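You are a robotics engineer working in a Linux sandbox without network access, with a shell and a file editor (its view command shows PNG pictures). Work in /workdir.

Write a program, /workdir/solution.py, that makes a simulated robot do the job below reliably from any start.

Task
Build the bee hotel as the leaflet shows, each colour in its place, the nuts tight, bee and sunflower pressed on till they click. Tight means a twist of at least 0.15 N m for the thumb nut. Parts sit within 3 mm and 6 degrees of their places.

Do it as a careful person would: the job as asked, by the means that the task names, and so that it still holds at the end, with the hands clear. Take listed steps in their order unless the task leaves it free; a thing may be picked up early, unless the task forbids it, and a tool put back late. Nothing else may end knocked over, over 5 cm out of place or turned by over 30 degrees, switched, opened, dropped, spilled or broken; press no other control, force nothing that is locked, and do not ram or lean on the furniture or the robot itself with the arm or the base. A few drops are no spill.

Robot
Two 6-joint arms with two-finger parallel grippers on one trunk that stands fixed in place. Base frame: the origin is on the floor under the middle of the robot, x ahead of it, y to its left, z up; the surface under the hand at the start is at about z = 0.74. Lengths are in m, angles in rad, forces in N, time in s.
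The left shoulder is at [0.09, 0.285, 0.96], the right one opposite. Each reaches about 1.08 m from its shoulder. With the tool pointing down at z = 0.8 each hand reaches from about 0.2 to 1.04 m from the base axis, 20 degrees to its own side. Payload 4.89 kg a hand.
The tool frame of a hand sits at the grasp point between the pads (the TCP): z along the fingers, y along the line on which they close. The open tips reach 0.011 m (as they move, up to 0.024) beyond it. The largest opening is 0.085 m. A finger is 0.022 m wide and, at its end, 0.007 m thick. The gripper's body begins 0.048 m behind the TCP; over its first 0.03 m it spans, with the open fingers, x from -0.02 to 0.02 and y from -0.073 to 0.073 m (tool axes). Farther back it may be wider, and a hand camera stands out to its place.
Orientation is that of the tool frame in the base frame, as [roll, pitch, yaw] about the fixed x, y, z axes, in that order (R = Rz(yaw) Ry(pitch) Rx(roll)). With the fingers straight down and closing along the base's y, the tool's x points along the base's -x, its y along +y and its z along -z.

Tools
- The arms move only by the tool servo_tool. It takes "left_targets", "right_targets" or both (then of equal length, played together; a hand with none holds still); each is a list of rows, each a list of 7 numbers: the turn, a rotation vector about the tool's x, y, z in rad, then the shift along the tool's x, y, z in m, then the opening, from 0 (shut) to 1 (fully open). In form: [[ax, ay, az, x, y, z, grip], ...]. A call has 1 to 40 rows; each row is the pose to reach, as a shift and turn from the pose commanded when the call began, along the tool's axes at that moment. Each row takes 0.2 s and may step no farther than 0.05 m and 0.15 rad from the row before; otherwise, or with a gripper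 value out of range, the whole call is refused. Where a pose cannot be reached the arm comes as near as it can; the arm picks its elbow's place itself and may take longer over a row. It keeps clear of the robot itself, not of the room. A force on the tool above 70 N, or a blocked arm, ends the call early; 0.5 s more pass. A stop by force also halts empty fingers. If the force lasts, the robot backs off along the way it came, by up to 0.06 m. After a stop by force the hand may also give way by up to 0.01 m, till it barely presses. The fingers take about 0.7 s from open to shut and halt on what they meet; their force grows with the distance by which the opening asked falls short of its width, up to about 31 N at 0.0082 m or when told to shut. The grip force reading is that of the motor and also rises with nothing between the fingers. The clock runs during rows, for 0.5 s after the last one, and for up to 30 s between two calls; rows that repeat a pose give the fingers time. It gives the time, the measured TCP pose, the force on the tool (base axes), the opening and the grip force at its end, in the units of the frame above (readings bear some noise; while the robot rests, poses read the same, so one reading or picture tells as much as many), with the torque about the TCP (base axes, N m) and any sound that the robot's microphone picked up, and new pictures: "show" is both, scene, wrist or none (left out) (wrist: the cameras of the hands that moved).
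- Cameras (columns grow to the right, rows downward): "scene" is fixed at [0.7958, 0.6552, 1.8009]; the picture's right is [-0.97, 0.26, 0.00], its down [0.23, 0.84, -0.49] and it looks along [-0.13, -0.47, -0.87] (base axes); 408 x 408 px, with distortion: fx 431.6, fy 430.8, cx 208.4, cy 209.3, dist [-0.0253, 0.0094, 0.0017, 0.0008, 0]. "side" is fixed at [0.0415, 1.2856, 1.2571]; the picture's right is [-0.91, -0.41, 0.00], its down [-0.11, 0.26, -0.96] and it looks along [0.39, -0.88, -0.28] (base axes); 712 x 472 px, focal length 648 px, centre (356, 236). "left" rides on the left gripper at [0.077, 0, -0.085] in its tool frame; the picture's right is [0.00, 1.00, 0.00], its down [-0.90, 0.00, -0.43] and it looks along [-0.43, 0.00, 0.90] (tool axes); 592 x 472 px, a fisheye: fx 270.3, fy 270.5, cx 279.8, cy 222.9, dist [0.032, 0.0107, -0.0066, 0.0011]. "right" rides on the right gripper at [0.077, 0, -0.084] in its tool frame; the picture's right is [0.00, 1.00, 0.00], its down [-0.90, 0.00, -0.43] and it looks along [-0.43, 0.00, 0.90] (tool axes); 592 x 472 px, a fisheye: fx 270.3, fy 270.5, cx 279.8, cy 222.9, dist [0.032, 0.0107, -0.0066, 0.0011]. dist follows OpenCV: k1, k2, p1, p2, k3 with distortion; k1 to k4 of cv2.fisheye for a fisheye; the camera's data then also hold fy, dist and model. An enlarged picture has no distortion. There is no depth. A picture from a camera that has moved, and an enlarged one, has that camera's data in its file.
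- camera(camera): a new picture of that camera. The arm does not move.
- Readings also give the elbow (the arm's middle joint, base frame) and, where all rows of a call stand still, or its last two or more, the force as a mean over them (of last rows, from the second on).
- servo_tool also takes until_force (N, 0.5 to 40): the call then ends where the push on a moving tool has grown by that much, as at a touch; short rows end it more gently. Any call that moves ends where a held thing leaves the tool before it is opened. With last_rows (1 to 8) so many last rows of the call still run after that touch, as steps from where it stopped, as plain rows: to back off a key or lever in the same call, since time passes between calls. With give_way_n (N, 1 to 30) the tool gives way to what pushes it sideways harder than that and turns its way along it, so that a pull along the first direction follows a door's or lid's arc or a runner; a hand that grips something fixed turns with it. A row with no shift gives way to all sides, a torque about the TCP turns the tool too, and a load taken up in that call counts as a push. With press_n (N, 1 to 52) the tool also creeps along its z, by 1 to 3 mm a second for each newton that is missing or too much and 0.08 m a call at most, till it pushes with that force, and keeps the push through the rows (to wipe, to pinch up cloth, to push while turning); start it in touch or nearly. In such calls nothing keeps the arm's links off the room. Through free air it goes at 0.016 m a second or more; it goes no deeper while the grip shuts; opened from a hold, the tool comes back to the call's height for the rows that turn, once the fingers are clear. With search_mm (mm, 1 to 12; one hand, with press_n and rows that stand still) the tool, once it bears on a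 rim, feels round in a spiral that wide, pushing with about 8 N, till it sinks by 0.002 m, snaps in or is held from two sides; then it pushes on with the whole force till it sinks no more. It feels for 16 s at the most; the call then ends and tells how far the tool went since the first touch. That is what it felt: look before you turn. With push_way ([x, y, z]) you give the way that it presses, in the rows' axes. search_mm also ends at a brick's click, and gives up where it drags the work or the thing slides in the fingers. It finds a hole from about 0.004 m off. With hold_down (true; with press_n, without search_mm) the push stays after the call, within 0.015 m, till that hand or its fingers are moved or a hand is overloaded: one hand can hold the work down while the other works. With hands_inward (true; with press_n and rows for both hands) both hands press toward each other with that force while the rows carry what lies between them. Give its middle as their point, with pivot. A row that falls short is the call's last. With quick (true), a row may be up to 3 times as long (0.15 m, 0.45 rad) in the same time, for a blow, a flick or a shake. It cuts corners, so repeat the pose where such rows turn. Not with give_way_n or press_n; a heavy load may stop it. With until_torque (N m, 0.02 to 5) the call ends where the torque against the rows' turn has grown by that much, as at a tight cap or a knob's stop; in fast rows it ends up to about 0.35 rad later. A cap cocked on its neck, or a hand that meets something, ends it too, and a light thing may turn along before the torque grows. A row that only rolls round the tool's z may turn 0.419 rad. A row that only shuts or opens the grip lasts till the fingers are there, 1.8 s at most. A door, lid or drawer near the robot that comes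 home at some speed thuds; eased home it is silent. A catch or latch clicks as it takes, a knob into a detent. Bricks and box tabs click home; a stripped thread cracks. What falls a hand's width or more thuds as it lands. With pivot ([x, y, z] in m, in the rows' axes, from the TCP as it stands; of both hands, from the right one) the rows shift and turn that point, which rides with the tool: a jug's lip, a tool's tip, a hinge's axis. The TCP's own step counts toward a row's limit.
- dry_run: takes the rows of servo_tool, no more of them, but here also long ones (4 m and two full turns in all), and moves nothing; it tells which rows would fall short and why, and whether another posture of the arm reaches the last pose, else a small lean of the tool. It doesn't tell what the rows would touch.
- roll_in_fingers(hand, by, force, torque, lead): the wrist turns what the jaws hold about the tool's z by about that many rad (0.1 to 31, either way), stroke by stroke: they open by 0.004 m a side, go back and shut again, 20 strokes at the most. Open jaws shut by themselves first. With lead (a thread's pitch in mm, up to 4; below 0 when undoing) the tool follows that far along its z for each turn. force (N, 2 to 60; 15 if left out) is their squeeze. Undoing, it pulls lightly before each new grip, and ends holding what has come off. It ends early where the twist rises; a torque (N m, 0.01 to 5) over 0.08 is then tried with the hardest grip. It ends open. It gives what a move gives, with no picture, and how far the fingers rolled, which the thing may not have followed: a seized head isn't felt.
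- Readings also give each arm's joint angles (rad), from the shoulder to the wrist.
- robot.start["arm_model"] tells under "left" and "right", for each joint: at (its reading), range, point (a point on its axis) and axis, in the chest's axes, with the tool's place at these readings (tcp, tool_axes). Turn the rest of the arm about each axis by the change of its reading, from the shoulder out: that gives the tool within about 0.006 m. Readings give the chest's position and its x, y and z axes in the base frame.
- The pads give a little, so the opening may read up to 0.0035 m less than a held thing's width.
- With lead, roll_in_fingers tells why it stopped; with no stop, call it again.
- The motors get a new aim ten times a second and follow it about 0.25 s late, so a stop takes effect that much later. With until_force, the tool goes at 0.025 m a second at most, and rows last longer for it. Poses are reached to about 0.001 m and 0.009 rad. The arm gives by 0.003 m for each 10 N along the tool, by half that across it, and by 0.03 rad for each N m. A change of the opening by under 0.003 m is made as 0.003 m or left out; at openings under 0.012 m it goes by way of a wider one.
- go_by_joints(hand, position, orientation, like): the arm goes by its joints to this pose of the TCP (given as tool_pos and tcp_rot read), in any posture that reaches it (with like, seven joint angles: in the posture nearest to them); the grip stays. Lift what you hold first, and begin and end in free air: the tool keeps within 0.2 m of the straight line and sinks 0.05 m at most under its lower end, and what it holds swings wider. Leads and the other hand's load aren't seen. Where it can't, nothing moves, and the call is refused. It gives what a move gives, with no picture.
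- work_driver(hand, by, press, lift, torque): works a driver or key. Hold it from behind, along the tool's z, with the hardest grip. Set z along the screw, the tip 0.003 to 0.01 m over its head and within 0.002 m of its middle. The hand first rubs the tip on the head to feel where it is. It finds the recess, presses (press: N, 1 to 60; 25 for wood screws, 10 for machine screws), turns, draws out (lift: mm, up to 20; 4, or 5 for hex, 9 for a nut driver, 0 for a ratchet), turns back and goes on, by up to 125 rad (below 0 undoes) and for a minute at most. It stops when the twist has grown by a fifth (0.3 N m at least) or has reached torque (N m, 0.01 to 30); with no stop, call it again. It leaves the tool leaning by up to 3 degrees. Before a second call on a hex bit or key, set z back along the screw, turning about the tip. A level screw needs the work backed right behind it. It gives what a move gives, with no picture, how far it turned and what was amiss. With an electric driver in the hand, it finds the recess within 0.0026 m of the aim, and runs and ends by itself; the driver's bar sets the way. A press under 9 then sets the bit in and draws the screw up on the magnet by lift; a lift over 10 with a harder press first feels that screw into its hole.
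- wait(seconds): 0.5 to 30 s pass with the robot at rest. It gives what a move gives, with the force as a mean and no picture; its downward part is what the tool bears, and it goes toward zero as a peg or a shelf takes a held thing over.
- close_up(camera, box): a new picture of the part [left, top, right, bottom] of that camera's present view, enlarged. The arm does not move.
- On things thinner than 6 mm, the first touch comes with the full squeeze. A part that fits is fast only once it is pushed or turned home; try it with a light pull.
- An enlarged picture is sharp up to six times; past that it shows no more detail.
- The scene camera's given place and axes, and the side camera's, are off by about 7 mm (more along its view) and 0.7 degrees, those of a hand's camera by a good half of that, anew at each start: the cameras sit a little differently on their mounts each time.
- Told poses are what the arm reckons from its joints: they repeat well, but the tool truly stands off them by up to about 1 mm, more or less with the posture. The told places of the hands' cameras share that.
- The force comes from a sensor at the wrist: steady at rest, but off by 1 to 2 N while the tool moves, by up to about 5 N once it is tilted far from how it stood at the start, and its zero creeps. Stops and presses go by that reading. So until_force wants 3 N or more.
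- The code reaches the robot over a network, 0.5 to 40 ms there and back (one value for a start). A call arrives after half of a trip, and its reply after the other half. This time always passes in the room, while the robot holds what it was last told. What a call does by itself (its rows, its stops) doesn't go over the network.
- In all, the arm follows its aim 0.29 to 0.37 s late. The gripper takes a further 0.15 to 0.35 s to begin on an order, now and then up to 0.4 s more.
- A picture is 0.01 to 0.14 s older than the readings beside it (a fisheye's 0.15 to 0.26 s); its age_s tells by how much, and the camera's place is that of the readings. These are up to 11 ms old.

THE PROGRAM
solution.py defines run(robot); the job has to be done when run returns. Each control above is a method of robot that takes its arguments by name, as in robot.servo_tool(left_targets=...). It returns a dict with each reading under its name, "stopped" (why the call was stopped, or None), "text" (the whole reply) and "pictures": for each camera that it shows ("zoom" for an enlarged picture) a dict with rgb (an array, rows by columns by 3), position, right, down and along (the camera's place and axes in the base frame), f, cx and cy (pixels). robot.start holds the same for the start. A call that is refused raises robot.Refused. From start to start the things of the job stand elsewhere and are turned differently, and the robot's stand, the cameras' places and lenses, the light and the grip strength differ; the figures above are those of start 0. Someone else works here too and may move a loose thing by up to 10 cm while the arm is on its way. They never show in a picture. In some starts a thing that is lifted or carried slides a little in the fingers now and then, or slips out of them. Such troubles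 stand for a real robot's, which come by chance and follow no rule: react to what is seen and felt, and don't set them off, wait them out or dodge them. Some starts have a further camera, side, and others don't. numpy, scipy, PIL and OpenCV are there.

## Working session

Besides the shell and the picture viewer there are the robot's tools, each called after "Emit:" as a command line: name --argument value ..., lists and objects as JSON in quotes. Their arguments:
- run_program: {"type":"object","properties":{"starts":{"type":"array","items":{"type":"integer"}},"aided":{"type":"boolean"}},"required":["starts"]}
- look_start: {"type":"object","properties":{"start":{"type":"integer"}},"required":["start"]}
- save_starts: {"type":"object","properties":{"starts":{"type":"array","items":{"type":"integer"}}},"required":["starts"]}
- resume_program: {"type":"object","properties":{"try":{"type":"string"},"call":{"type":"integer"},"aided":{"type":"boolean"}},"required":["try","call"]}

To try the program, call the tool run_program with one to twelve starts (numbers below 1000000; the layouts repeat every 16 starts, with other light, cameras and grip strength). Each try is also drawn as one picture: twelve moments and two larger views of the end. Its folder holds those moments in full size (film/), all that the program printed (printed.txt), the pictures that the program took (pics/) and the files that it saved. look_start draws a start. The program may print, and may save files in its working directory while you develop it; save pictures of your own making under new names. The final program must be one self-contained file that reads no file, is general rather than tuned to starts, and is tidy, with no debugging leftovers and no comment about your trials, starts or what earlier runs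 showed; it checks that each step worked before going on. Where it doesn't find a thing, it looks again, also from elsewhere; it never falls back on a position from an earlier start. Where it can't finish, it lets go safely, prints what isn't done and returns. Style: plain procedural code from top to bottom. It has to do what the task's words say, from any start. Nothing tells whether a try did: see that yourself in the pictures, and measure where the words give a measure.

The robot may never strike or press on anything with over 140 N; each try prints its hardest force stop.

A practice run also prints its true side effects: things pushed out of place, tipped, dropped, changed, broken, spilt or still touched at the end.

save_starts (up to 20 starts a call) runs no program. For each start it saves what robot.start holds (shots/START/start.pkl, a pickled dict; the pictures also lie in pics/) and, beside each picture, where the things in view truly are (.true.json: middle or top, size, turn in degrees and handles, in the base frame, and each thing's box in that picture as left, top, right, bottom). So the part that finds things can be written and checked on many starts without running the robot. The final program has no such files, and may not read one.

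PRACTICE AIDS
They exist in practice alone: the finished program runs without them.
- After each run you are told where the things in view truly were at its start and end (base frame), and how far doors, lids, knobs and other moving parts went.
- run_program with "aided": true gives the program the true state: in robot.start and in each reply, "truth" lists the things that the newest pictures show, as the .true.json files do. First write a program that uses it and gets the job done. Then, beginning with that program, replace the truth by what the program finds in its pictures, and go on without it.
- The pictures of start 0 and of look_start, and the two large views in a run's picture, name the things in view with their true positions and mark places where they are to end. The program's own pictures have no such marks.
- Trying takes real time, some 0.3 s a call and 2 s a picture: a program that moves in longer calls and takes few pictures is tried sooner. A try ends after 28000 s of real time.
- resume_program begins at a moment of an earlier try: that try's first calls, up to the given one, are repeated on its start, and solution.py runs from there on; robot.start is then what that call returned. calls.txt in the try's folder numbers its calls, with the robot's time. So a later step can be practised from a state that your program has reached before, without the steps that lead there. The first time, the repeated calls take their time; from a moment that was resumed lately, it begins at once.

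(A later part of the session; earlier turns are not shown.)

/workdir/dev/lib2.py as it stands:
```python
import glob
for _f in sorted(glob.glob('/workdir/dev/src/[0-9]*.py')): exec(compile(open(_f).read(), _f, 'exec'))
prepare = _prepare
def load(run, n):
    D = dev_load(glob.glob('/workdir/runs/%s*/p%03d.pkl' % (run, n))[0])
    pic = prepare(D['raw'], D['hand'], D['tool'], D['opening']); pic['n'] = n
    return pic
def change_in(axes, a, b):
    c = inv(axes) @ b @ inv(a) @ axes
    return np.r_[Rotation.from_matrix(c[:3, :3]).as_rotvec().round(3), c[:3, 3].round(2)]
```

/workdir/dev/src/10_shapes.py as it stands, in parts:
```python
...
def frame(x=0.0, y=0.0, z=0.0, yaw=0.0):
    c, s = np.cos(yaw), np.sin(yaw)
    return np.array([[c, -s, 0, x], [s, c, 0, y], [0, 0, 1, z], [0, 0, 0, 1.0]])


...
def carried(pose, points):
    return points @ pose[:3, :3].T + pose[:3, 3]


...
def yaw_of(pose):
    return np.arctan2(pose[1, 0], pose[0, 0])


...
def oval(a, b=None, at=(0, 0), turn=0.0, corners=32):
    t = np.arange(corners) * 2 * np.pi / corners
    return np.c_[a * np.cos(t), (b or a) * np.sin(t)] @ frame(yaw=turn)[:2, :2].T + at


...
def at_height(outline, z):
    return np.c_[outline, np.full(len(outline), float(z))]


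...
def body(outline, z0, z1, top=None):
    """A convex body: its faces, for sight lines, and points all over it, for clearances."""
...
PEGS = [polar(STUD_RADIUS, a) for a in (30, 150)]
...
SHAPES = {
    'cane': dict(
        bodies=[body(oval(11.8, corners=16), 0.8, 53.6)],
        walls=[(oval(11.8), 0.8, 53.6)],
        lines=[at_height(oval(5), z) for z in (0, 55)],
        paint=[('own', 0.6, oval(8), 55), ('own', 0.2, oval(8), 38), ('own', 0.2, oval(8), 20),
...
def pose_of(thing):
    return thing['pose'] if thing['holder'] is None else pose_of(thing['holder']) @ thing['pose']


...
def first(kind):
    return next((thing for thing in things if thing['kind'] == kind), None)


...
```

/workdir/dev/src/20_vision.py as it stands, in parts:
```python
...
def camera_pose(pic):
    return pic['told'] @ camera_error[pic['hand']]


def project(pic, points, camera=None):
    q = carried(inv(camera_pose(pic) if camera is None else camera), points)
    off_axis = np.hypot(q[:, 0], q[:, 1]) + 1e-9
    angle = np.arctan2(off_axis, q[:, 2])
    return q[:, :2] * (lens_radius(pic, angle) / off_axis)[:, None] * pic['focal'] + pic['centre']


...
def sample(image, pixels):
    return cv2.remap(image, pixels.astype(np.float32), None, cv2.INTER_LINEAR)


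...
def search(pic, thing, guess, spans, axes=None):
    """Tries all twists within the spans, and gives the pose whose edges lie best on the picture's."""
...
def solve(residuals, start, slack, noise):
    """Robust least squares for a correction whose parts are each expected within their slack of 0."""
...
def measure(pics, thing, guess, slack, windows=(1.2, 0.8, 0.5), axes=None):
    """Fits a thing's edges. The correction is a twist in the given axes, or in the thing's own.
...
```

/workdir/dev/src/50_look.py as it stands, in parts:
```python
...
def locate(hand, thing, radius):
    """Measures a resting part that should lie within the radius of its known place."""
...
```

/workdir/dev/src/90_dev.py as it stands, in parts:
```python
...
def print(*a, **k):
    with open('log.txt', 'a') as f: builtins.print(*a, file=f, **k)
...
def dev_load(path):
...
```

View /tmp/a.jpg

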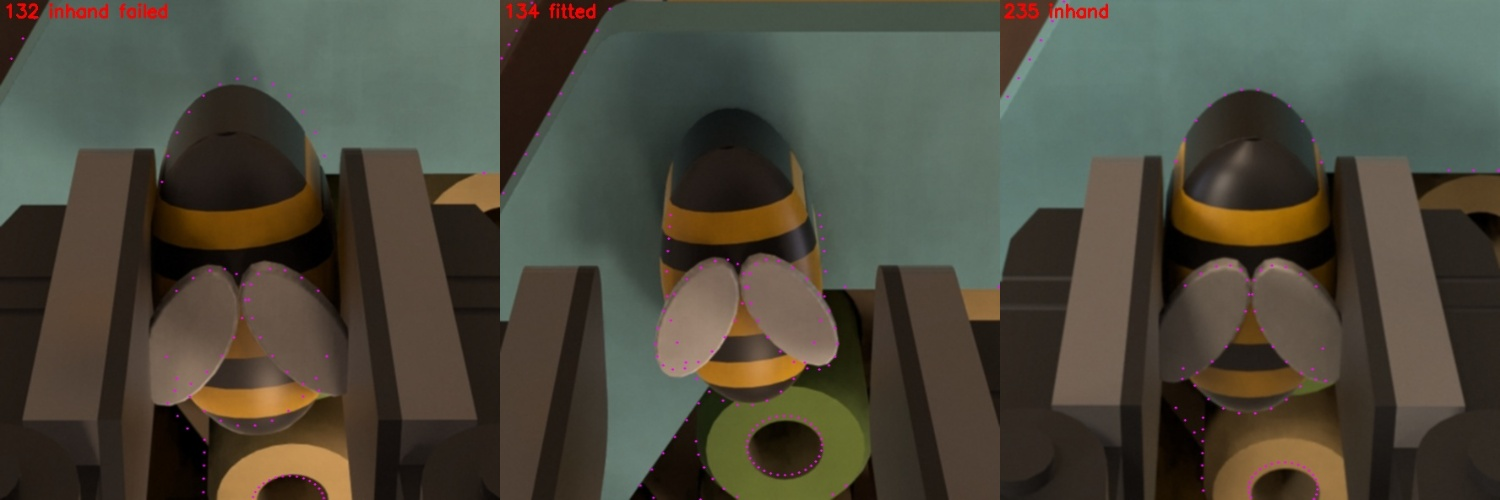

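```bash
cd /workdir/dev; cat > yawstat.py <<'E'
import sys, re
exec(open('/workdir/dev/lib2.py').read())
for f in sorted(glob.glob('/workdir/runs/%s*/log.txt' % sys.argv[1])):
    run_ = f.split('/')[-2]; L = open(f).read().split('\n'); kind = None; out=[]
    for i, l in enumerate(L):
        if l.startswith(('pick', 'pinch')): kind = re.search('cane|slat|rim|nut|sunflower|bee|board', l).group(0)
        for mode in ('in hand','fitted'):
          if (' ' + mode + ' ') in l and 'share' in l and '(v' in L[i + 1] and kind == sys.argv[2]:
            n = int(re.search(r'v(\d+)', L[i + 1]).group(1))
            D = dev_load('/workdir/runs/%s/p%03d.pkl' % (run_, n)); pic = prepare(D['raw'], D['hand'], D['tool'], D['opening'])
            thing = first(kind); known = pose_of(thing)
            axes = known @ frame(z=8)
            pose = search(pic, thing, known, [0, 0, .2, 3, 2, 2], axes)
            pose, share, hits = measure([pic], thing, pose, [.01, .02, .1, 1, 1, 1], axes=axes)
            d = inv(known) @ pose
            out.append('%s %.2f yaw %+.1f %s' % (mode[:3], share, np.degrees(yaw_of(d)), d[:3,3].round(1)))
    builtins.print(run_[:3], run_[9:], ' | '.join(out))
E
python3 yawstat.py '02[47]' bee; python3 yawstat.py '02[47]' sunflower
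```

```text
024 41 in  0.94 yaw -0.2 [-0.3  0.2 -1.1] | fit 0.91 yaw -0.6 [ 0.9 -0.4  0.7]
024 43 in  0.96 yaw -0.8 [ 2.  -0.6 -0.5] | fit 0.92 yaw -0.4 [ 0.4 -0.2  0.7]
024 45 
024 46 in  0.92 yaw -0.7 [-0.3 -0.3 -0.5] | fit 0.83 yaw +0.2 [ 0.6  0.5 -0.1]
024 47 in  0.94 yaw -0.0 [-0.4  0.  -0.5] | fit 0.87 yaw +0.5 [ 0.8 -0.1  0.3]
024 49 in  0.98 yaw -0.1 [-0.   0.1 -0.2] | fit 0.93 yaw -0.1 [ 1.  -0.8  1.1]
024 51 in  0.82 yaw +0.3 [-0.2  0.9 -1. ] | fit 0.84 yaw +0.0 [ 0.6 -0.3 -0.8]
024 53 in  0.73 yaw -0.1 [-0.8  0.1 -0.8] | in  0.96 yaw -0.7 [-0.  -1.5 -0.5] | fit 0.93 yaw -0.7 [ 0.4 -0.4  0.6]
027 54 in  0.92 yaw +4.8 [-0.5  0.2  0.5] | fit 0.86 yaw +5.7 [0.3 0.5 0.3]
027 55 in  0.88 yaw +0.3 [-1.1 -0.3 -0.3] | fit 0.80 yaw -0.1 [0.5 0.2 0.3]
027 56 in  0.92 yaw +1.4 [-0.8  0.  -0.8] | fit 0.83 yaw +1.3 [1.1 0.1 0.1]
027 57 in  0.93 yaw +0.1 [-0.6 -0.6 -1.3] | fit 0.85 yaw -0.6 [ 0.5 -0.8 -0.2]
027 58 in  0.94 yaw -0.2 [ 0.2 -0.  -0.1] | fit 0.80 yaw +0.8 [0.3 0.1 0.2]
027 59 in  0.98 yaw +0.5 [-1.5  0.3 -0.3] | fit 0.90 yaw +0.7 [ 0.8 -0.1  1.3]
027 60 
027 61 in  0.90 yaw -0.2 [-0.9  0.2 -0.2] | fit 0.89 yaw -0.3 [1.  0.3 0. ]
024 41 in  1.00 yaw -0.8 [ 0.1 -0.   0.2] | fit 0.97 yaw -1.0 [-0.5 -0.2  0.5]
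024 43 in  1.00 yaw -0.4 [0.1 0.2 0.1] | fit 0.95 yaw -0.2 [-0.1 -0.2 -0. ]
024 45 
024 46 in  1.00 yaw +0.1 [-0.1 -0.   0.1] | fit 0.96 yaw -0.1 [-0.1  0.5  0.2]
024 47 in  1.00 yaw -0.3 [ 0.6 -1.   0.1] | in  1.00 yaw -0.2 [-0.4 -0.2  0.3] | in  1.00 yaw -0.2 [-0.1  0.   0.2] | in  1.00 yaw -0.2 [0.  0.1 0.1] | in  1.00 yaw -0.1 [-0.1 -0.   0. ] | in  1.00 yaw -0.2 [ 0.  -0.3 -0.1] | fit 0.93 yaw -0.9 [-1.1 -0.3  0.6]
024 49 in  1.00 yaw +0.2 [0.5 0.1 0.2] | fit 0.98 yaw -0.1 [-0.6  0.   0.2]
024 51 in  1.00 yaw +0.4 [ 0.2 -0.2  0. ] | in  1.00 yaw +0.1 [-0.   0.1 -0.1] | fit 0.94 yaw -0.3 [ 0.  -0.6 -0. ]
024 53 in  1.00 yaw +0.0 [-0.1 -0.3  0.1] | fit 0.97 yaw -0.5 [-0.5 -0.2 -0.1]
027 54 in  1.00 yaw -0.1 [0.4 0.1 0.4] | fit 0.98 yaw +0.1 [-0.7  0.5 -0.3]
027 55 in  1.00 yaw -0.4 [0.  0.2 0. ] | fit 0.95 yaw -0.4 [-0.6 -0.6 -0. ]
027 56 in  1.00 yaw -0.2 [-0.   0.2  0.3] | fit 0.97 yaw -0.5 [-1.1  0.4  0.2]
027 57 in  0.97 yaw +0.1 [-0.2 -0.1  0. ] | in  1.00 yaw -0.1 [ 0.2  0.5 -0.4] | fit 0.98 yaw +0.1 [ 0.  -0.4 -0.2]
027 58 in  1.00 yaw +1.2 [0.4 0.2 0.3] | fit 0.97 yaw +0.7 [-0.8  0.1  0.1]
027 59 in  1.00 yaw -0.2 [-0.4  0.1  0.2] | in  1.00 yaw -0.2 [ 0.1 -0.2 -0. ] | fit 0.98 yaw -0.6 [-0.2  0.3 -0.5]
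027 60 
027 61 in  1.00 yaw -1.6 [-1.9 -0.4  0.8] | in  1.00 yaw -1.3 [-0.1  0.1  0.1] | in  1.00 yaw -0.9 [-0.4 -0.   0.3] | in  1.00 yaw -0.7 [ 0.1 -0.1  0. ] | fit 0.97 yaw -0.7 [-0.6  0.4 -0.5]
```

```bash
cd /workdir/dev; cat > pegstat.py <<'E'
import sys, re
exec(open('/workdir/dev/lib2.py').read())
R={}
for f in sorted(glob.glob('/workdir/runs/02[47]*/log.txt')):
    run_ = f.split('/')[-2]; L = open(f).read().split('\n'); kind = None
    for i, l in enumerate(L):
        if l.startswith(('pick', 'pinch')): kind = re.search('cane|slat|rim|nut|sunflower|bee|board', l).group(0)
        if ' fitted ' in l and '(v' in L[i + 1] and kind in ('bee','sunflower','nut','rim'):
            n = int(re.search(r'v(\d+)', L[i + 1]).group(1))
            D = dev_load('/workdir/runs/%s/p%03d.pkl' % (run_, n)); pic = prepare(D['raw'], D['hand'], D['tool'], D['opening'])
            thing = next(t for t in things if t['kind']==kind and t['holder'] is first('board') and not t['done']); known = pose_of(thing); B=first('board')['pose']
            if kind=='nut': continue
            pose = search(pic, thing, known, [0, 0, .12, 2, 2, 0])
            pose, share, hits = measure([pic], thing, pose, [0, 0, .1, 2, 2, 0])
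            d=(inv(B)@pose-inv(B)@known)[:2,3]; v=(inv(B)@D['tool'])[:2,0]
            R.setdefault(kind,[]).append(np.r_[d,v,np.degrees(yaw_of(inv(known)@pose)),share])
for k,v in R.items(): v=np.array(v); builtins.print(k); builtins.print(v.round(2)); builtins.print(v.mean(0).round(2), v.std(0).round(2))
E
python3 pegstat.py; grep -n -i "peg" meas.py m?.py | head
```

```text
rim
[[-0.06 -0.58  0.86 -0.5  -0.1   0.82]
 [-0.48 -0.3  -0.86  0.5   0.06  0.81]
 [ 0.6  -0.38 -0.87  0.5  -0.01  0.82]
 [ 0.18  0.69 -0.87 -0.5   0.02  0.89]
 [-0.11  0.05  0.87  0.5  -0.24  0.93]
 [-0.67  0.4   0.87 -0.5   0.05  0.66]
 [-0.07  0.09 -0.86  0.5  -0.36  0.9 ]
 [-0.47 -0.15  0.01 -1.    0.19  0.86]
 [-0.54  0.57 -0.87 -0.5   0.16  0.87]
 [-0.81  0.48  0.87 -0.5   0.05  0.93]
 [ 0.19  0.38  0.   -1.    0.04  0.8 ]
 [-0.3  -0.58  0.87 -0.5   0.07  0.61]
 [-0.37  0.1  -0.   -1.   -0.11  0.9 ]
 [ 0.49 -0.38 -0.    1.   -0.33  0.79]
 [ 0.1   0.45 -0.87  0.5  -0.11  0.83]]
[-0.16  0.06 -0.06 -0.17 -0.04  0.83] [0.4  0.42 0.74 0.65 0.16 0.09]
sunflower
[[-0.31 -0.39 -0.71  0.71 -1.01  0.97]
 [-0.25 -0.05 -0.81  0.59 -0.21  0.95]
 [ 0.01  0.47 -1.    0.   -0.1   0.96]
 [-0.89 -0.39 -0.96  0.26 -0.92  0.9 ]
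 [-0.49  0.08 -0.87 -0.5  -0.08  0.97]
 [-0.55 -0.21 -0.73  0.68 -0.32  0.94]
 [-0.61  0.11 -0.93  0.36 -0.5   0.97]
 [-0.86  0.46 -0.97 -0.26  0.08  0.98]
 [-0.86 -0.11 -0.99 -0.16 -0.44  0.95]
 [-0.98 -0.23 -0.93 -0.36 -0.52  0.97]
 [-0.44 -0.05 -0.74  0.67  0.15  0.97]
 [-0.75  0.11 -0.97 -0.25  0.7   0.97]
 [-0.23  0.56 -0.81  0.59 -0.6   0.98]
 [-0.5   0.82 -0.82  0.57 -0.68  0.98]]
[-0.55  0.08 -0.87  0.21 -0.32  0.96] [0.28 0.36 0.1  0.43 0.44 0.02]
bee
[[ 0.43 -0.39  1.   -0.01 -0.62  0.89]
 [ 0.16 -0.21  0.95  0.01 -0.21  0.93]
 [ 0.73  0.44  1.    0.    0.45  0.89]
 [ 0.66 -0.1   1.    0.    0.37  0.83]
 [ 0.58 -0.75  0.95 -0.    0.04  0.93]
 [ 1.26 -0.29  1.   -0.01 -0.18  0.86]
 [ 0.19 -0.38  0.95  0.01 -0.68  0.93]
 [ 0.25  0.45  1.    0.    5.88  0.83]
 [ 0.25  0.15  1.    0.01  0.04  0.82]
 [ 1.06  0.13  1.   -0.01  1.28  0.83]
 [ 0.77 -0.74  1.   -0.01 -0.72  0.85]
 [ 0.06  0.12  1.    0.    0.88  0.8 ]
 [ 0.4  -0.06  0.9  -0.01  0.72  0.92]
 [ 1.06  0.33  1.    0.   -0.11  0.89]]
[ 0.56 -0.09  0.98 -0.    0.51  0.87] [0.36 0.38 0.03 0.01 1.6  0.04]
m3.py:25:def pegs(p, o):
m3.py:28:fit(V, pegs, dict(p, rp=0.0615, zp=0.014), ['rp', 'zp'], [3, 2], draw='../pics/m_peg.png')
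```

```bash
cd /workdir/dev; cat > pegstat2.py <<'E'
import sys, re
exec(open('/workdir/dev/lib2.py').read())
dev_show=lambda *a: None; print=lambda *a,**k: None
SHAPES['peg']=dict(bodies=[body(oval(1.5,corners=8),0,6)], walls=[(oval(2,corners=12),0,6)], lines=[], paint=[])
along_=along
R={0:[],1:[]}
for f in sorted(glob.glob('/workdir/runs/02[47]*/log.txt')):
    run_ = f.split('/')[-2]; L = open(f).read().split('\n')
    for i, l in enumerate(L):
        if 'locate rim' in l and '(v' in L[i + 1] and '(v' in L[i-1]:
            n = int(re.search(r'v(\d+)', L[i + 1]).group(1))
            D = dev_load('/workdir/runs/%s/p%03d.pkl' % (run_, n)); pic = prepare(D['raw'], D['hand'], D['tool'], D['opening']); zoom=lambda *a: pic
            rim=first('rim')
            try: locate(D['hand'], rim, 4)
            except Trouble: continue
            P=measure([pic],rim,pose_of(rim),[.003,.003,.02,1,1,1])[0]
            for k,p in enumerate(PEGS):
                # brass pixels near the peg: centroid against the model's projected hull centroid
                pts=carried(P,np.vstack([at_height(oval(2,at=p),z) for z in (9,15)])); u=project(pic,pts); c=u.mean(0)
                if not (20<c.min() and c.max()<570) or sample(pic['clear'],u[None]).min()<.99: continue
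                sc=np.ptp(u,axis=0).min()/4
                yy,xx=np.mgrid[:592,:592]; near=np.hypot(xx-c[0],yy-c[1])<7*sc
                t=pic['tints'][1]; bg=np.median(t[near]); m=near&(t>bg+.5*(np.percentile(t[near],98)-bg))
                got=np.array([xx[m].mean(),yy[m].mean()])
                M=cv2.moments(cv2.convexHull(u.astype(np.float32))); c=np.array([M['m10'],M['m01']])/M['m00']
                J=np.array([project(pic,carried(P,np.array([[p[0]+a,p[1]+b,12]])))[0] for a,b in ((1,0),(0,1),(0,0))]); J=(J[:2]-J[2]).T
                v=carried(inv(P),camera_pose(pic)[:3,3])-[*p,12]
                R[k].append(np.r_[np.linalg.solve(J,got-c), v[:2]/v[2]])
for k,v in R.items():
    v=np.array(v); builtins.print(v.round(2)); A=np.zeros((2*len(v),3)); A[0::2,0]=1; A[1::2,1]=1; A[:,2]=-v[:,2:].ravel()
    builtins.print(k,np.linalg.lstsq(A,v[:,:2].ravel(),rcond=None)[0].round(2))
E
python3 pegstat2.py
```

```text
[[-0.03  0.09 -0.16 -1.09]
 [ 0.62  0.14 -1.38 -0.43]
 [ 0.02 -0.04 -0.8   0.55]
 [-0.05  0.04 -0.16  0.52]
 [ 0.07 -0.06  0.36 -0.12]
 [-0.08  0.04 -0.83  0.57]
 [-0.01 -0.    0.08 -1.02]
 [-0.    0.12 -0.17 -1.18]
 [ 0.01  0.19  0.07 -0.94]
 [-0.02  0.14 -0.16 -1.1 ]
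 [ 0.82  1.27 -1.08 -1.01]
 [-0.08  0.15 -0.18 -1.07]
 [ 0.06  0.04  0.09  0.4 ]
 [-0.01  0.02 -0.81  0.52]]
0 [0.02 0.07 0.21]
[[-0.05 -0.06 -0.42 -0.43]
 [ 0.1   0.06  0.14  0.55]
 [ 0.02 -0.54  0.14 -1.06]
 [ 0.   -0.08  0.81  0.52]
 [ 0.05  0.    0.12  0.57]
 [-0.65  0.93  1.08 -1.02]
 [-0.03  0.05  0.18 -1.14]
 [ 0.02 -0.08 -0.1  -1.01]
 [-0.01  0.02 -0.36 -0.4 ]
 [ 0.03 -0.08  1.03  0.4 ]
 [ 0.15 -0.02  0.12  0.52]]
1 [-0.01 -0.01  0.1 ]
```

```bash
cd /workdir/runs; for d in 024* 027*; do echo "== $d"; sed -n '/^pick sunflower/,$p' $d/log.txt | grep -E "^pick|lowered|snap" | grep -v "False \[.* \(9\|10\)\.[0-9]* *\]" | sed 's/  */ /g' | cut -c1-70 | tr '\n' ';' | sed 's/pick/\npick/g; s/lowered//g'; echo; done; echo; cat 024*/log.txt 027*/log.txt | awk '/^pick/{k=$2; if($2!="nut"&&$2!="rim"&&$2!="bee"&&$2!="sunflower")k=$2" "$3; p[k]++} /in hand/{n[k]++} END{for(k in n)print k,p[k],n[k]}'
```

```text
== 024_start41

pick sunflower right 0.0 2.0 True [ 794. -414.];  True [-0.08 0.21 1.13] [-0.2 -1.5 2. ]; [call 536] heard: snap;
pick bee right 0.0 4.6 True [ 740. -346.];  True [ 0.45 -0.12 0.2 ] [-0.5 -0.9 1.7]; [call 552] heard: snap;
== 024_start43

pick sunflower right 0.0 2.2 True [ 900. -240.];
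pick sunflower right 0.0 2.2 True [ 903. -241.];  True [ 0.39 -0.1 0.51] [0.3 0.1 1.4]; [call 545] heard: snap;
pick bee left -0.3 8.3 True [898. -54.];  True [-0.45 -0.37 0.35] [1.2 0.9 1.4]; [call 563] heard: snap;
== 024_start45

== 024_start46

pick sunflower right 0.0 2.5 True [ 948. -444.];  True [0.39 0.08 1.4 ] [0. 1.3 0.9]; [call 546] heard: snap;
pick bee right 0.0 4.6 True [ 600. -254.];
pick bee right 0.0 4.6 True [ 600. -254.];  True [0.1 0.31 1.33] [0.1 1.6 1. ]; [call 564] heard: snap;
== 024_start47

pick sunflower left 0.0 2.1 True [ 514. -284.];
pick sunflower left 0.0 2.1 True [ 515. -285.];  True [-0.21 0.55 3. ] [-0.4 -0.3 -0.1];  True [-0.12 0.15 3.93] [0. 0.9 0.4];  True [-0.02 1.07 4.07] [0. 0.6 0.1];  True [-0.69 0.25 3.24] [-0.9 0.2 -0.3];  True [-0.04 -0.01 3.65] [ 0.4 -0.2 0.3];  True [-0.41 0.53 1.32] [ 0.6 -0.4 1.2]; [call 535] heard: snap;
pick bee right 0.0 5.1 True [ 636. -424.];  True [-0.27 0.19 0.82] [-0.9 0.7 2.2]; [call 553] heard: snap;
== 024_start49

pick sunflower right 0.0 2.4 True [ 904. -276.];
pick sunflower right 0.0 2.4 True [ 905. -275.];  True [0.09 0.51 0.88] [ 1.4 -0.8 1.5]; [call 508] heard: snap;
pick bee right -0.3 7.5 True [930. -84.];  True [-0.55 0.31 0.73] [ 0.5 -1.2 2. ]; [call 525] heard: snap;
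== 024_start51

pick sunflower right 0.0 2.0 True [ 838. -254.];
pick sunflower right 0.0 2.0 True [ 840. -255.];  True [-0.23 -0.39 3.19] [0.4 0. 0.3];  True [-0.58 -0.38 2.99] [-0.8 0.4 0.3]; [call 592] heard: snap;
pick bee right 0.0 4.9 True [ 762. -246.];  True [ 0.23 -0.19 0.17] [0.2 0.2 1.6]; [call 609] heard: snap;
== 024_start53

pick sunflower right 0.0 2.0 True [ 560. -202.];
pick sunflower right 0.0 2.0 True [ 562. -203.];  True [-0.52 0.13 1.34] [0.3 0.7 1.5]; [call 531] heard: snap;
pick bee right 0.0 9.3 False [ 804. -312.];  False [ 0.15 -0.08 4.09] [0.3 1.1 0.1];  False [ 0.08 0.22 -1.01] [-0.3 0.6 4.5];
pick bee left -0.3 8.0 True [ 591. -125.];  True [ 0.16 -0.44 0.27] [-0.3 -1. 1.5]; [call 562] heard: snap;
== 027_start54

pick sunflower right 0.0 2.2 True [ 776. -472.];
pick sunflower right 0.0 2.1 True [ 777. -471.];  True [0.61 0.11 1.15] [0.3 1.3 0.7]; [call 506] heard: snap;
pick bee right 0.0 4.8 True [ 778. -302.];  False [0.65 0.12 0.02] [-1. 1.1 4.3]; [call 522] heard: snap;
== 027_start55

pick sunflower right 0.0 2.4 True [ 666. -126.];
pick sunflower right 0.0 2.4 True [ 667. -127.];  True [-0.12 0.6 0.72] [ 0.9 -0.1 1.7]; [call 525] heard: snap;
pick bee right 0.0 4.6 True [ 666. -326.];
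pick bee right 0.0 4.6 True [ 667. -326.];  True [-0.09 0.33 1.31] [1.2 0.5 2.2]; [call 543] heard: snap;
== 027_start56

pick sunflower right 0.0 2.3 True [ 788. -294.];
pick sunflower right 0.0 2.3 True [ 789. -293.];
pick sunflower right 0.0 2.3 True [ 770. -347.];  True [-0.01 0.26 1.1 ] [-0.6 0.7 1.3]; [call 548] heard: snap;
pick bee right 0.0 4.6 True [ 848. -316.];  False [-0.08 0.01 0.07] [-0.4 0.9 4.5]; [call 565] heard: snap;
== 027_start57

pick sunflower right 0.0 2.0 True [ 796. -414.];
pick sunflower right 0.0 2.0 True [ 796. -414.];  True [ 0.38 -0.08 3.72] [-0.1 -0.4 -0.9];  True [0.03 0.11 0.91] [-0.1 -0.4 0.2]; [call 494] heard: snap;
pick bee right 0.0 4.6 True [ 742. -346.];  True [0.57 0.51 0.22] [ 0.4 -0.1 0.7]; [call 510] heard: snap;
== 027_start58

pick sunflower right 0.0 2.5 True [ 938. -400.];  True [-0.17 0.41 0.95] [0.5 0.6 1.8]; [call 529] heard: snap;
pick bee right 0.3 7.6 True [586. -36.];
pick bee right 0.0 4.6 True [542. 10.];  True [0.15 0.48 1.06] [0.7 0.5 2. ]; [call 591] heard: snap;
== 027_start59

pick sunflower right 0.0 2.2 True [ 900. -242.];
pick sunflower right 0.0 2.2 True [ 903. -242.];  True [-0.01 0.04 3.46] [-0.5 -0.2 -0.9];  True [-0.19 0.27 1.04] [0.5 0.1 1.5]; [call 684] heard: snap;
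pick bee right 0.3 8.2 True [898. -58.];
pick bee left -0.45 9.7 True [899. -55.];  True [-0.04 0.2 1.04] [ 0.3 -1.8 1.4]; [call 704] heard: snap;
== 027_start60

== 027_start61

pick sunflower right 0.0 2.3 True [ 926. -232.];  True [-1. -0.16 3.64] [-1.8 1.1 0.1];  True [-0.13 -0.21 4.14] [-0.9 1.4 1.4];  True [-0.38 -0.23 3.91] [-1.4 0.3 0.6];  True [0.11 0.16 2.86] [-0.6 0.8 0.2]; [call 793] heard: snap;
pick bee right 0.0 5.1 True [ 944. -356.];  True [-0.28 0.15 0.06] [0.1 0.7 1.1]; [call 809] heard: snap;

bee 19 16
nut 58 72
green cane 51 50
rim 53 16
yellow slat 50 52
sunflower 25 25
beige cane 50 49
white slat 48 52
brown cane 16 16
```

```bash
cd /workdir; wc -l dev/src/*; ls runs | tail -20
```

```text
  264 dev/src/10_shapes.py
  336 dev/src/20_vision.py
  204 dev/src/30_arms.py
  130 dev/src/40_plan.py
   18 dev/src/45_leaflet.py
  220 dev/src/50_look.py
  124 dev/src/55_stray.py
  144 dev/src/60_handle.py
  153 dev/src/65_fallen.py
  199 dev/src/70_fit.py
   82 dev/src/80_run.py
   65 dev/src/90_dev.py
 1939 total
024_start47
024_start49
024_start51
024_start53
025_start0
025_start2
025_start5
025_start7
026_start0
026_start12
026_start3
026_start7
027_start54
027_start55
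027_start56
027_start57
027_start58
027_start59
027_start60
027_start61
```

```bash
cd /workdir; cat dev/src/60_handle*
```

```text
# ---------------------------------------------------------------- handling a part

def grips(hand, thing):
    return abs(hands[hand]['opening'] - thing['plan']['width'] + 0.4) < 3


def shut_on(plan):
    """Goes the last bit to the grasp, feeling its way, and shuts the fingers."""
    hand, thing = plan['hand'], plan['thing']
    if move(hand, pose_of(thing) @ plan['grasp'], 4.0, until_force=6)['stopped']:
        raise Missing(f'the fingers met something beside the {name_of(thing)}')
    set_opening(hand, 0)
    print('  shut %.1f' % hands[hand]['opening'], DEV['reply'][hand + '_grip_force'], hands[hand]['force'], (tool_of(hand) - pose_of(thing) @ plan['grasp'])[:3, 3].round(2))  # dev
    if abs(hands[hand]['opening'] - plan['width'] + 0.4) > 3:
        raise Missing(f'the fingers missed the {name_of(thing)}')


def take_hold(plan):
    """Looks at a thing from above and again from close by, and shuts the fingers on it."""
    hand, thing = plan['hand'], plan['thing']
    grip, known = GRIPS[thing['kind']], pose_of(thing)
    depth = depth_of(thing)
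    thing['tries'] += 1
    print('pick', name_of(thing), hand, plan['tilt'], round(plan['cost'], 1), plan.get('direct'), known[:2, 3].round())  # dev
    travel(hand, raised(known @ plan['grasp'], depth + HOVER), grip['width'] + grip['spare'])
    for height, radius in ((HOVER, 12), (6, 4)):
        if height < HOVER:
            move(hand, raised(pose_of(thing) @ plan['grasp'], depth + height), 5.0)
        locate(hand, thing, radius)
        if abs(wrapped(yaw_of(pose_of(thing)) - yaw_of(known))) > 0.2:
            return False
    shut_on(plan)
    return True


def note_held(plan):
    held = inv(tool_of(plan['hand'])) @ pose_of(plan['thing'])
    held[1, 3] = inv(plan['grasp'])[1, 3]
    plan['thing'].update(holder=hands[plan['hand']], pose=held, plan=plan, tries=0)


def lift(plan):
    """Takes up the part that the fingers have shut on."""
    hand, thing = plan['hand'], plan['thing']
    note_held(plan)
    if move(hand, raised(tool_of(hand), 20), 5.0)['stopped'] or not grips(hand, thing):
        raise Trouble(f'the {name_of(thing)} did not come up')


def tool_for(thing, pose):
    return pose @ inv(thing['pose'])


def lower(hand, thing, target, mouth, end):
    """Lowers a held part toward the target until it touches, slowly at the mouth and at the end.

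    Heights count from the target; it returns the height that the part got to."""
    for stages in ([(mouth + 4, 4.0)], [(max(mouth - 3, end), 1.2), (min(mouth - 3, end + 4), 4.0), (end, 1.2)]):
        height = pose_of(thing)[2, 3] - target[2, 3]
        poses = between(hand, tool_of(hand), tool_for(thing, raised(target, height - 1.2)), 4.0)
        for goal, step in stages:
            if end <= goal < height - 2:
                poses += between(hand, poses[-1], tool_for(thing, raised(target, goal)), step + 0.4)
                height = goal
        reply = play(hand, poses, until_force=5)
        print('  lowered', bool(reply['stopped']), (pose_of(thing) - target)[:3, 3].round(2), hands[hand]['force'])  # dev
        if reply['stopped']:
            break
    if not grips(hand, thing):
        raise Trouble(f'the {name_of(thing)} slipped out')
    return pose_of(thing)[2, 3] - target[2, 3]


def let_go(hand, thing):
    """Opens the fingers a little and draws them up until they are clear of the part."""
    set_opening(hand, hands[hand]['opening'] + LETTING_GO)
    move(hand, raised(tool_of(hand), depth_of(thing) + 18), 5.0)


def tilt_of(tool):
    return np.pi - lean_of(tool)


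def attitude_of(thing):
    """The pose, on level ground, in which a held part is let go: upright, if the hand can tilt that far.

    If it cannot, a tall part is laid down, and a squat one is left to tip the rest of the way."""
    tool, turn = inv(thing['pose']), np.zeros(3)
    if tilt_of(tool) > MOST_TILT + 0.05 and thing['kind'] in ('cane', 'slat'):
        turn = Rotation.align_vectors([-UP], [tool[:3, 2]])[0].as_rotvec()
    elif tilt_of(tool) > MOST_TILT + 0.05:
        turn = tool[:3, 1] * np.copysign(tilt_of(tool) - MOST_TILT + 0.03, -tool[2, 0])
    attitude = twist([*turn, 0, 0, 0])
    points = np.vstack([points_of([new_thing(thing['kind'], pose=attitude)]),
                        corners_of(attitude @ tool, gripper_boxes(thing['plan']['width'])[:2]) - UP])
    return frame(*-carried(attitude, extent_of(thing)[0])[:2], -points[:, 2].min()) @ attitude


def set_down(hand, thing):
    """Puts a held part on a free spot of the table."""
    points, attitude = points_of(resting_things()), attitude_of(thing)
    width = thing['plan']['width'] + LETTING_GO
    spots = [frame(*spot[:2, 3], table_height[hand], turn) @ attitude
             for spot in free_spots(thing) for turn in ALL_ROUND]
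    costs = [cost_at(hand, tool_for(thing, spot), width, points, CARRY_HEIGHT) for spot in spots]
    if min(costs, default=np.inf) == np.inf:
        raise Trouble(f'there is no free spot for the {name_of(thing)}')
    spot = spots[np.argmin(costs)]
    print('set down', name_of(thing), spot[:3, 3].round())  # dev
    travel(hand, tool_for(thing, raised(spot, 70)))
    measure_in_hand(hand, thing)
    if lower(hand, thing, spot, 0, -3) > 7:
        raise Missing('something lies on the spot that was free')
    thing.update(holder=None, pose=spot, moves=thing['moves'] + 1)
    let_go(hand, thing)


def within_reach(board_pose):
    """Whether a hand that points straight down gets over every place on the board."""
    return all(any(posture(hand, frame(*(board_pose @ place)[:2, 3], board_pose[2, 3] + 180) @ pointing_down())[1]
                   < LONGEST_STRETCH - 6 for hand in HANDS) for _, _, place in STEPS)


def draw_board_nearer():
    """Slides the board by a stud, as little as will bring all its places within reach."""
    board = first('board')
    others = cKDTree(points_of([one for one in resting_things() if one is not board and one['holder'] is not board]))
    shifts = (frame(*polar(length, bearing)) for length in range(10, 150, 5) for bearing in range(120, 241, 10))
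    for shift in shifts:
        target = shift @ board['pose']
        if within_reach(frame(x=10) @ target) and others.query(points_of([dict(board, pose=target)]))[0].min() > 15:
            plan = cheapest_plan(board, [target], TILTS)
            if plan['cost'] < np.inf:
                break
    else:
        raise Trouble('the board cannot be brought within reach')
    if take_hold(plan):
        print('draw board', shift[:2, 3].round())  # dev
        move(plan['hand'], shift @ tool_of(plan['hand']), 3.0, until_force=15)
        board['pose'] = tool_of(plan['hand']) @ inv(plan['grasp'])
        let_go(plan['hand'], board)
        find_parts(survey_pictures())
```

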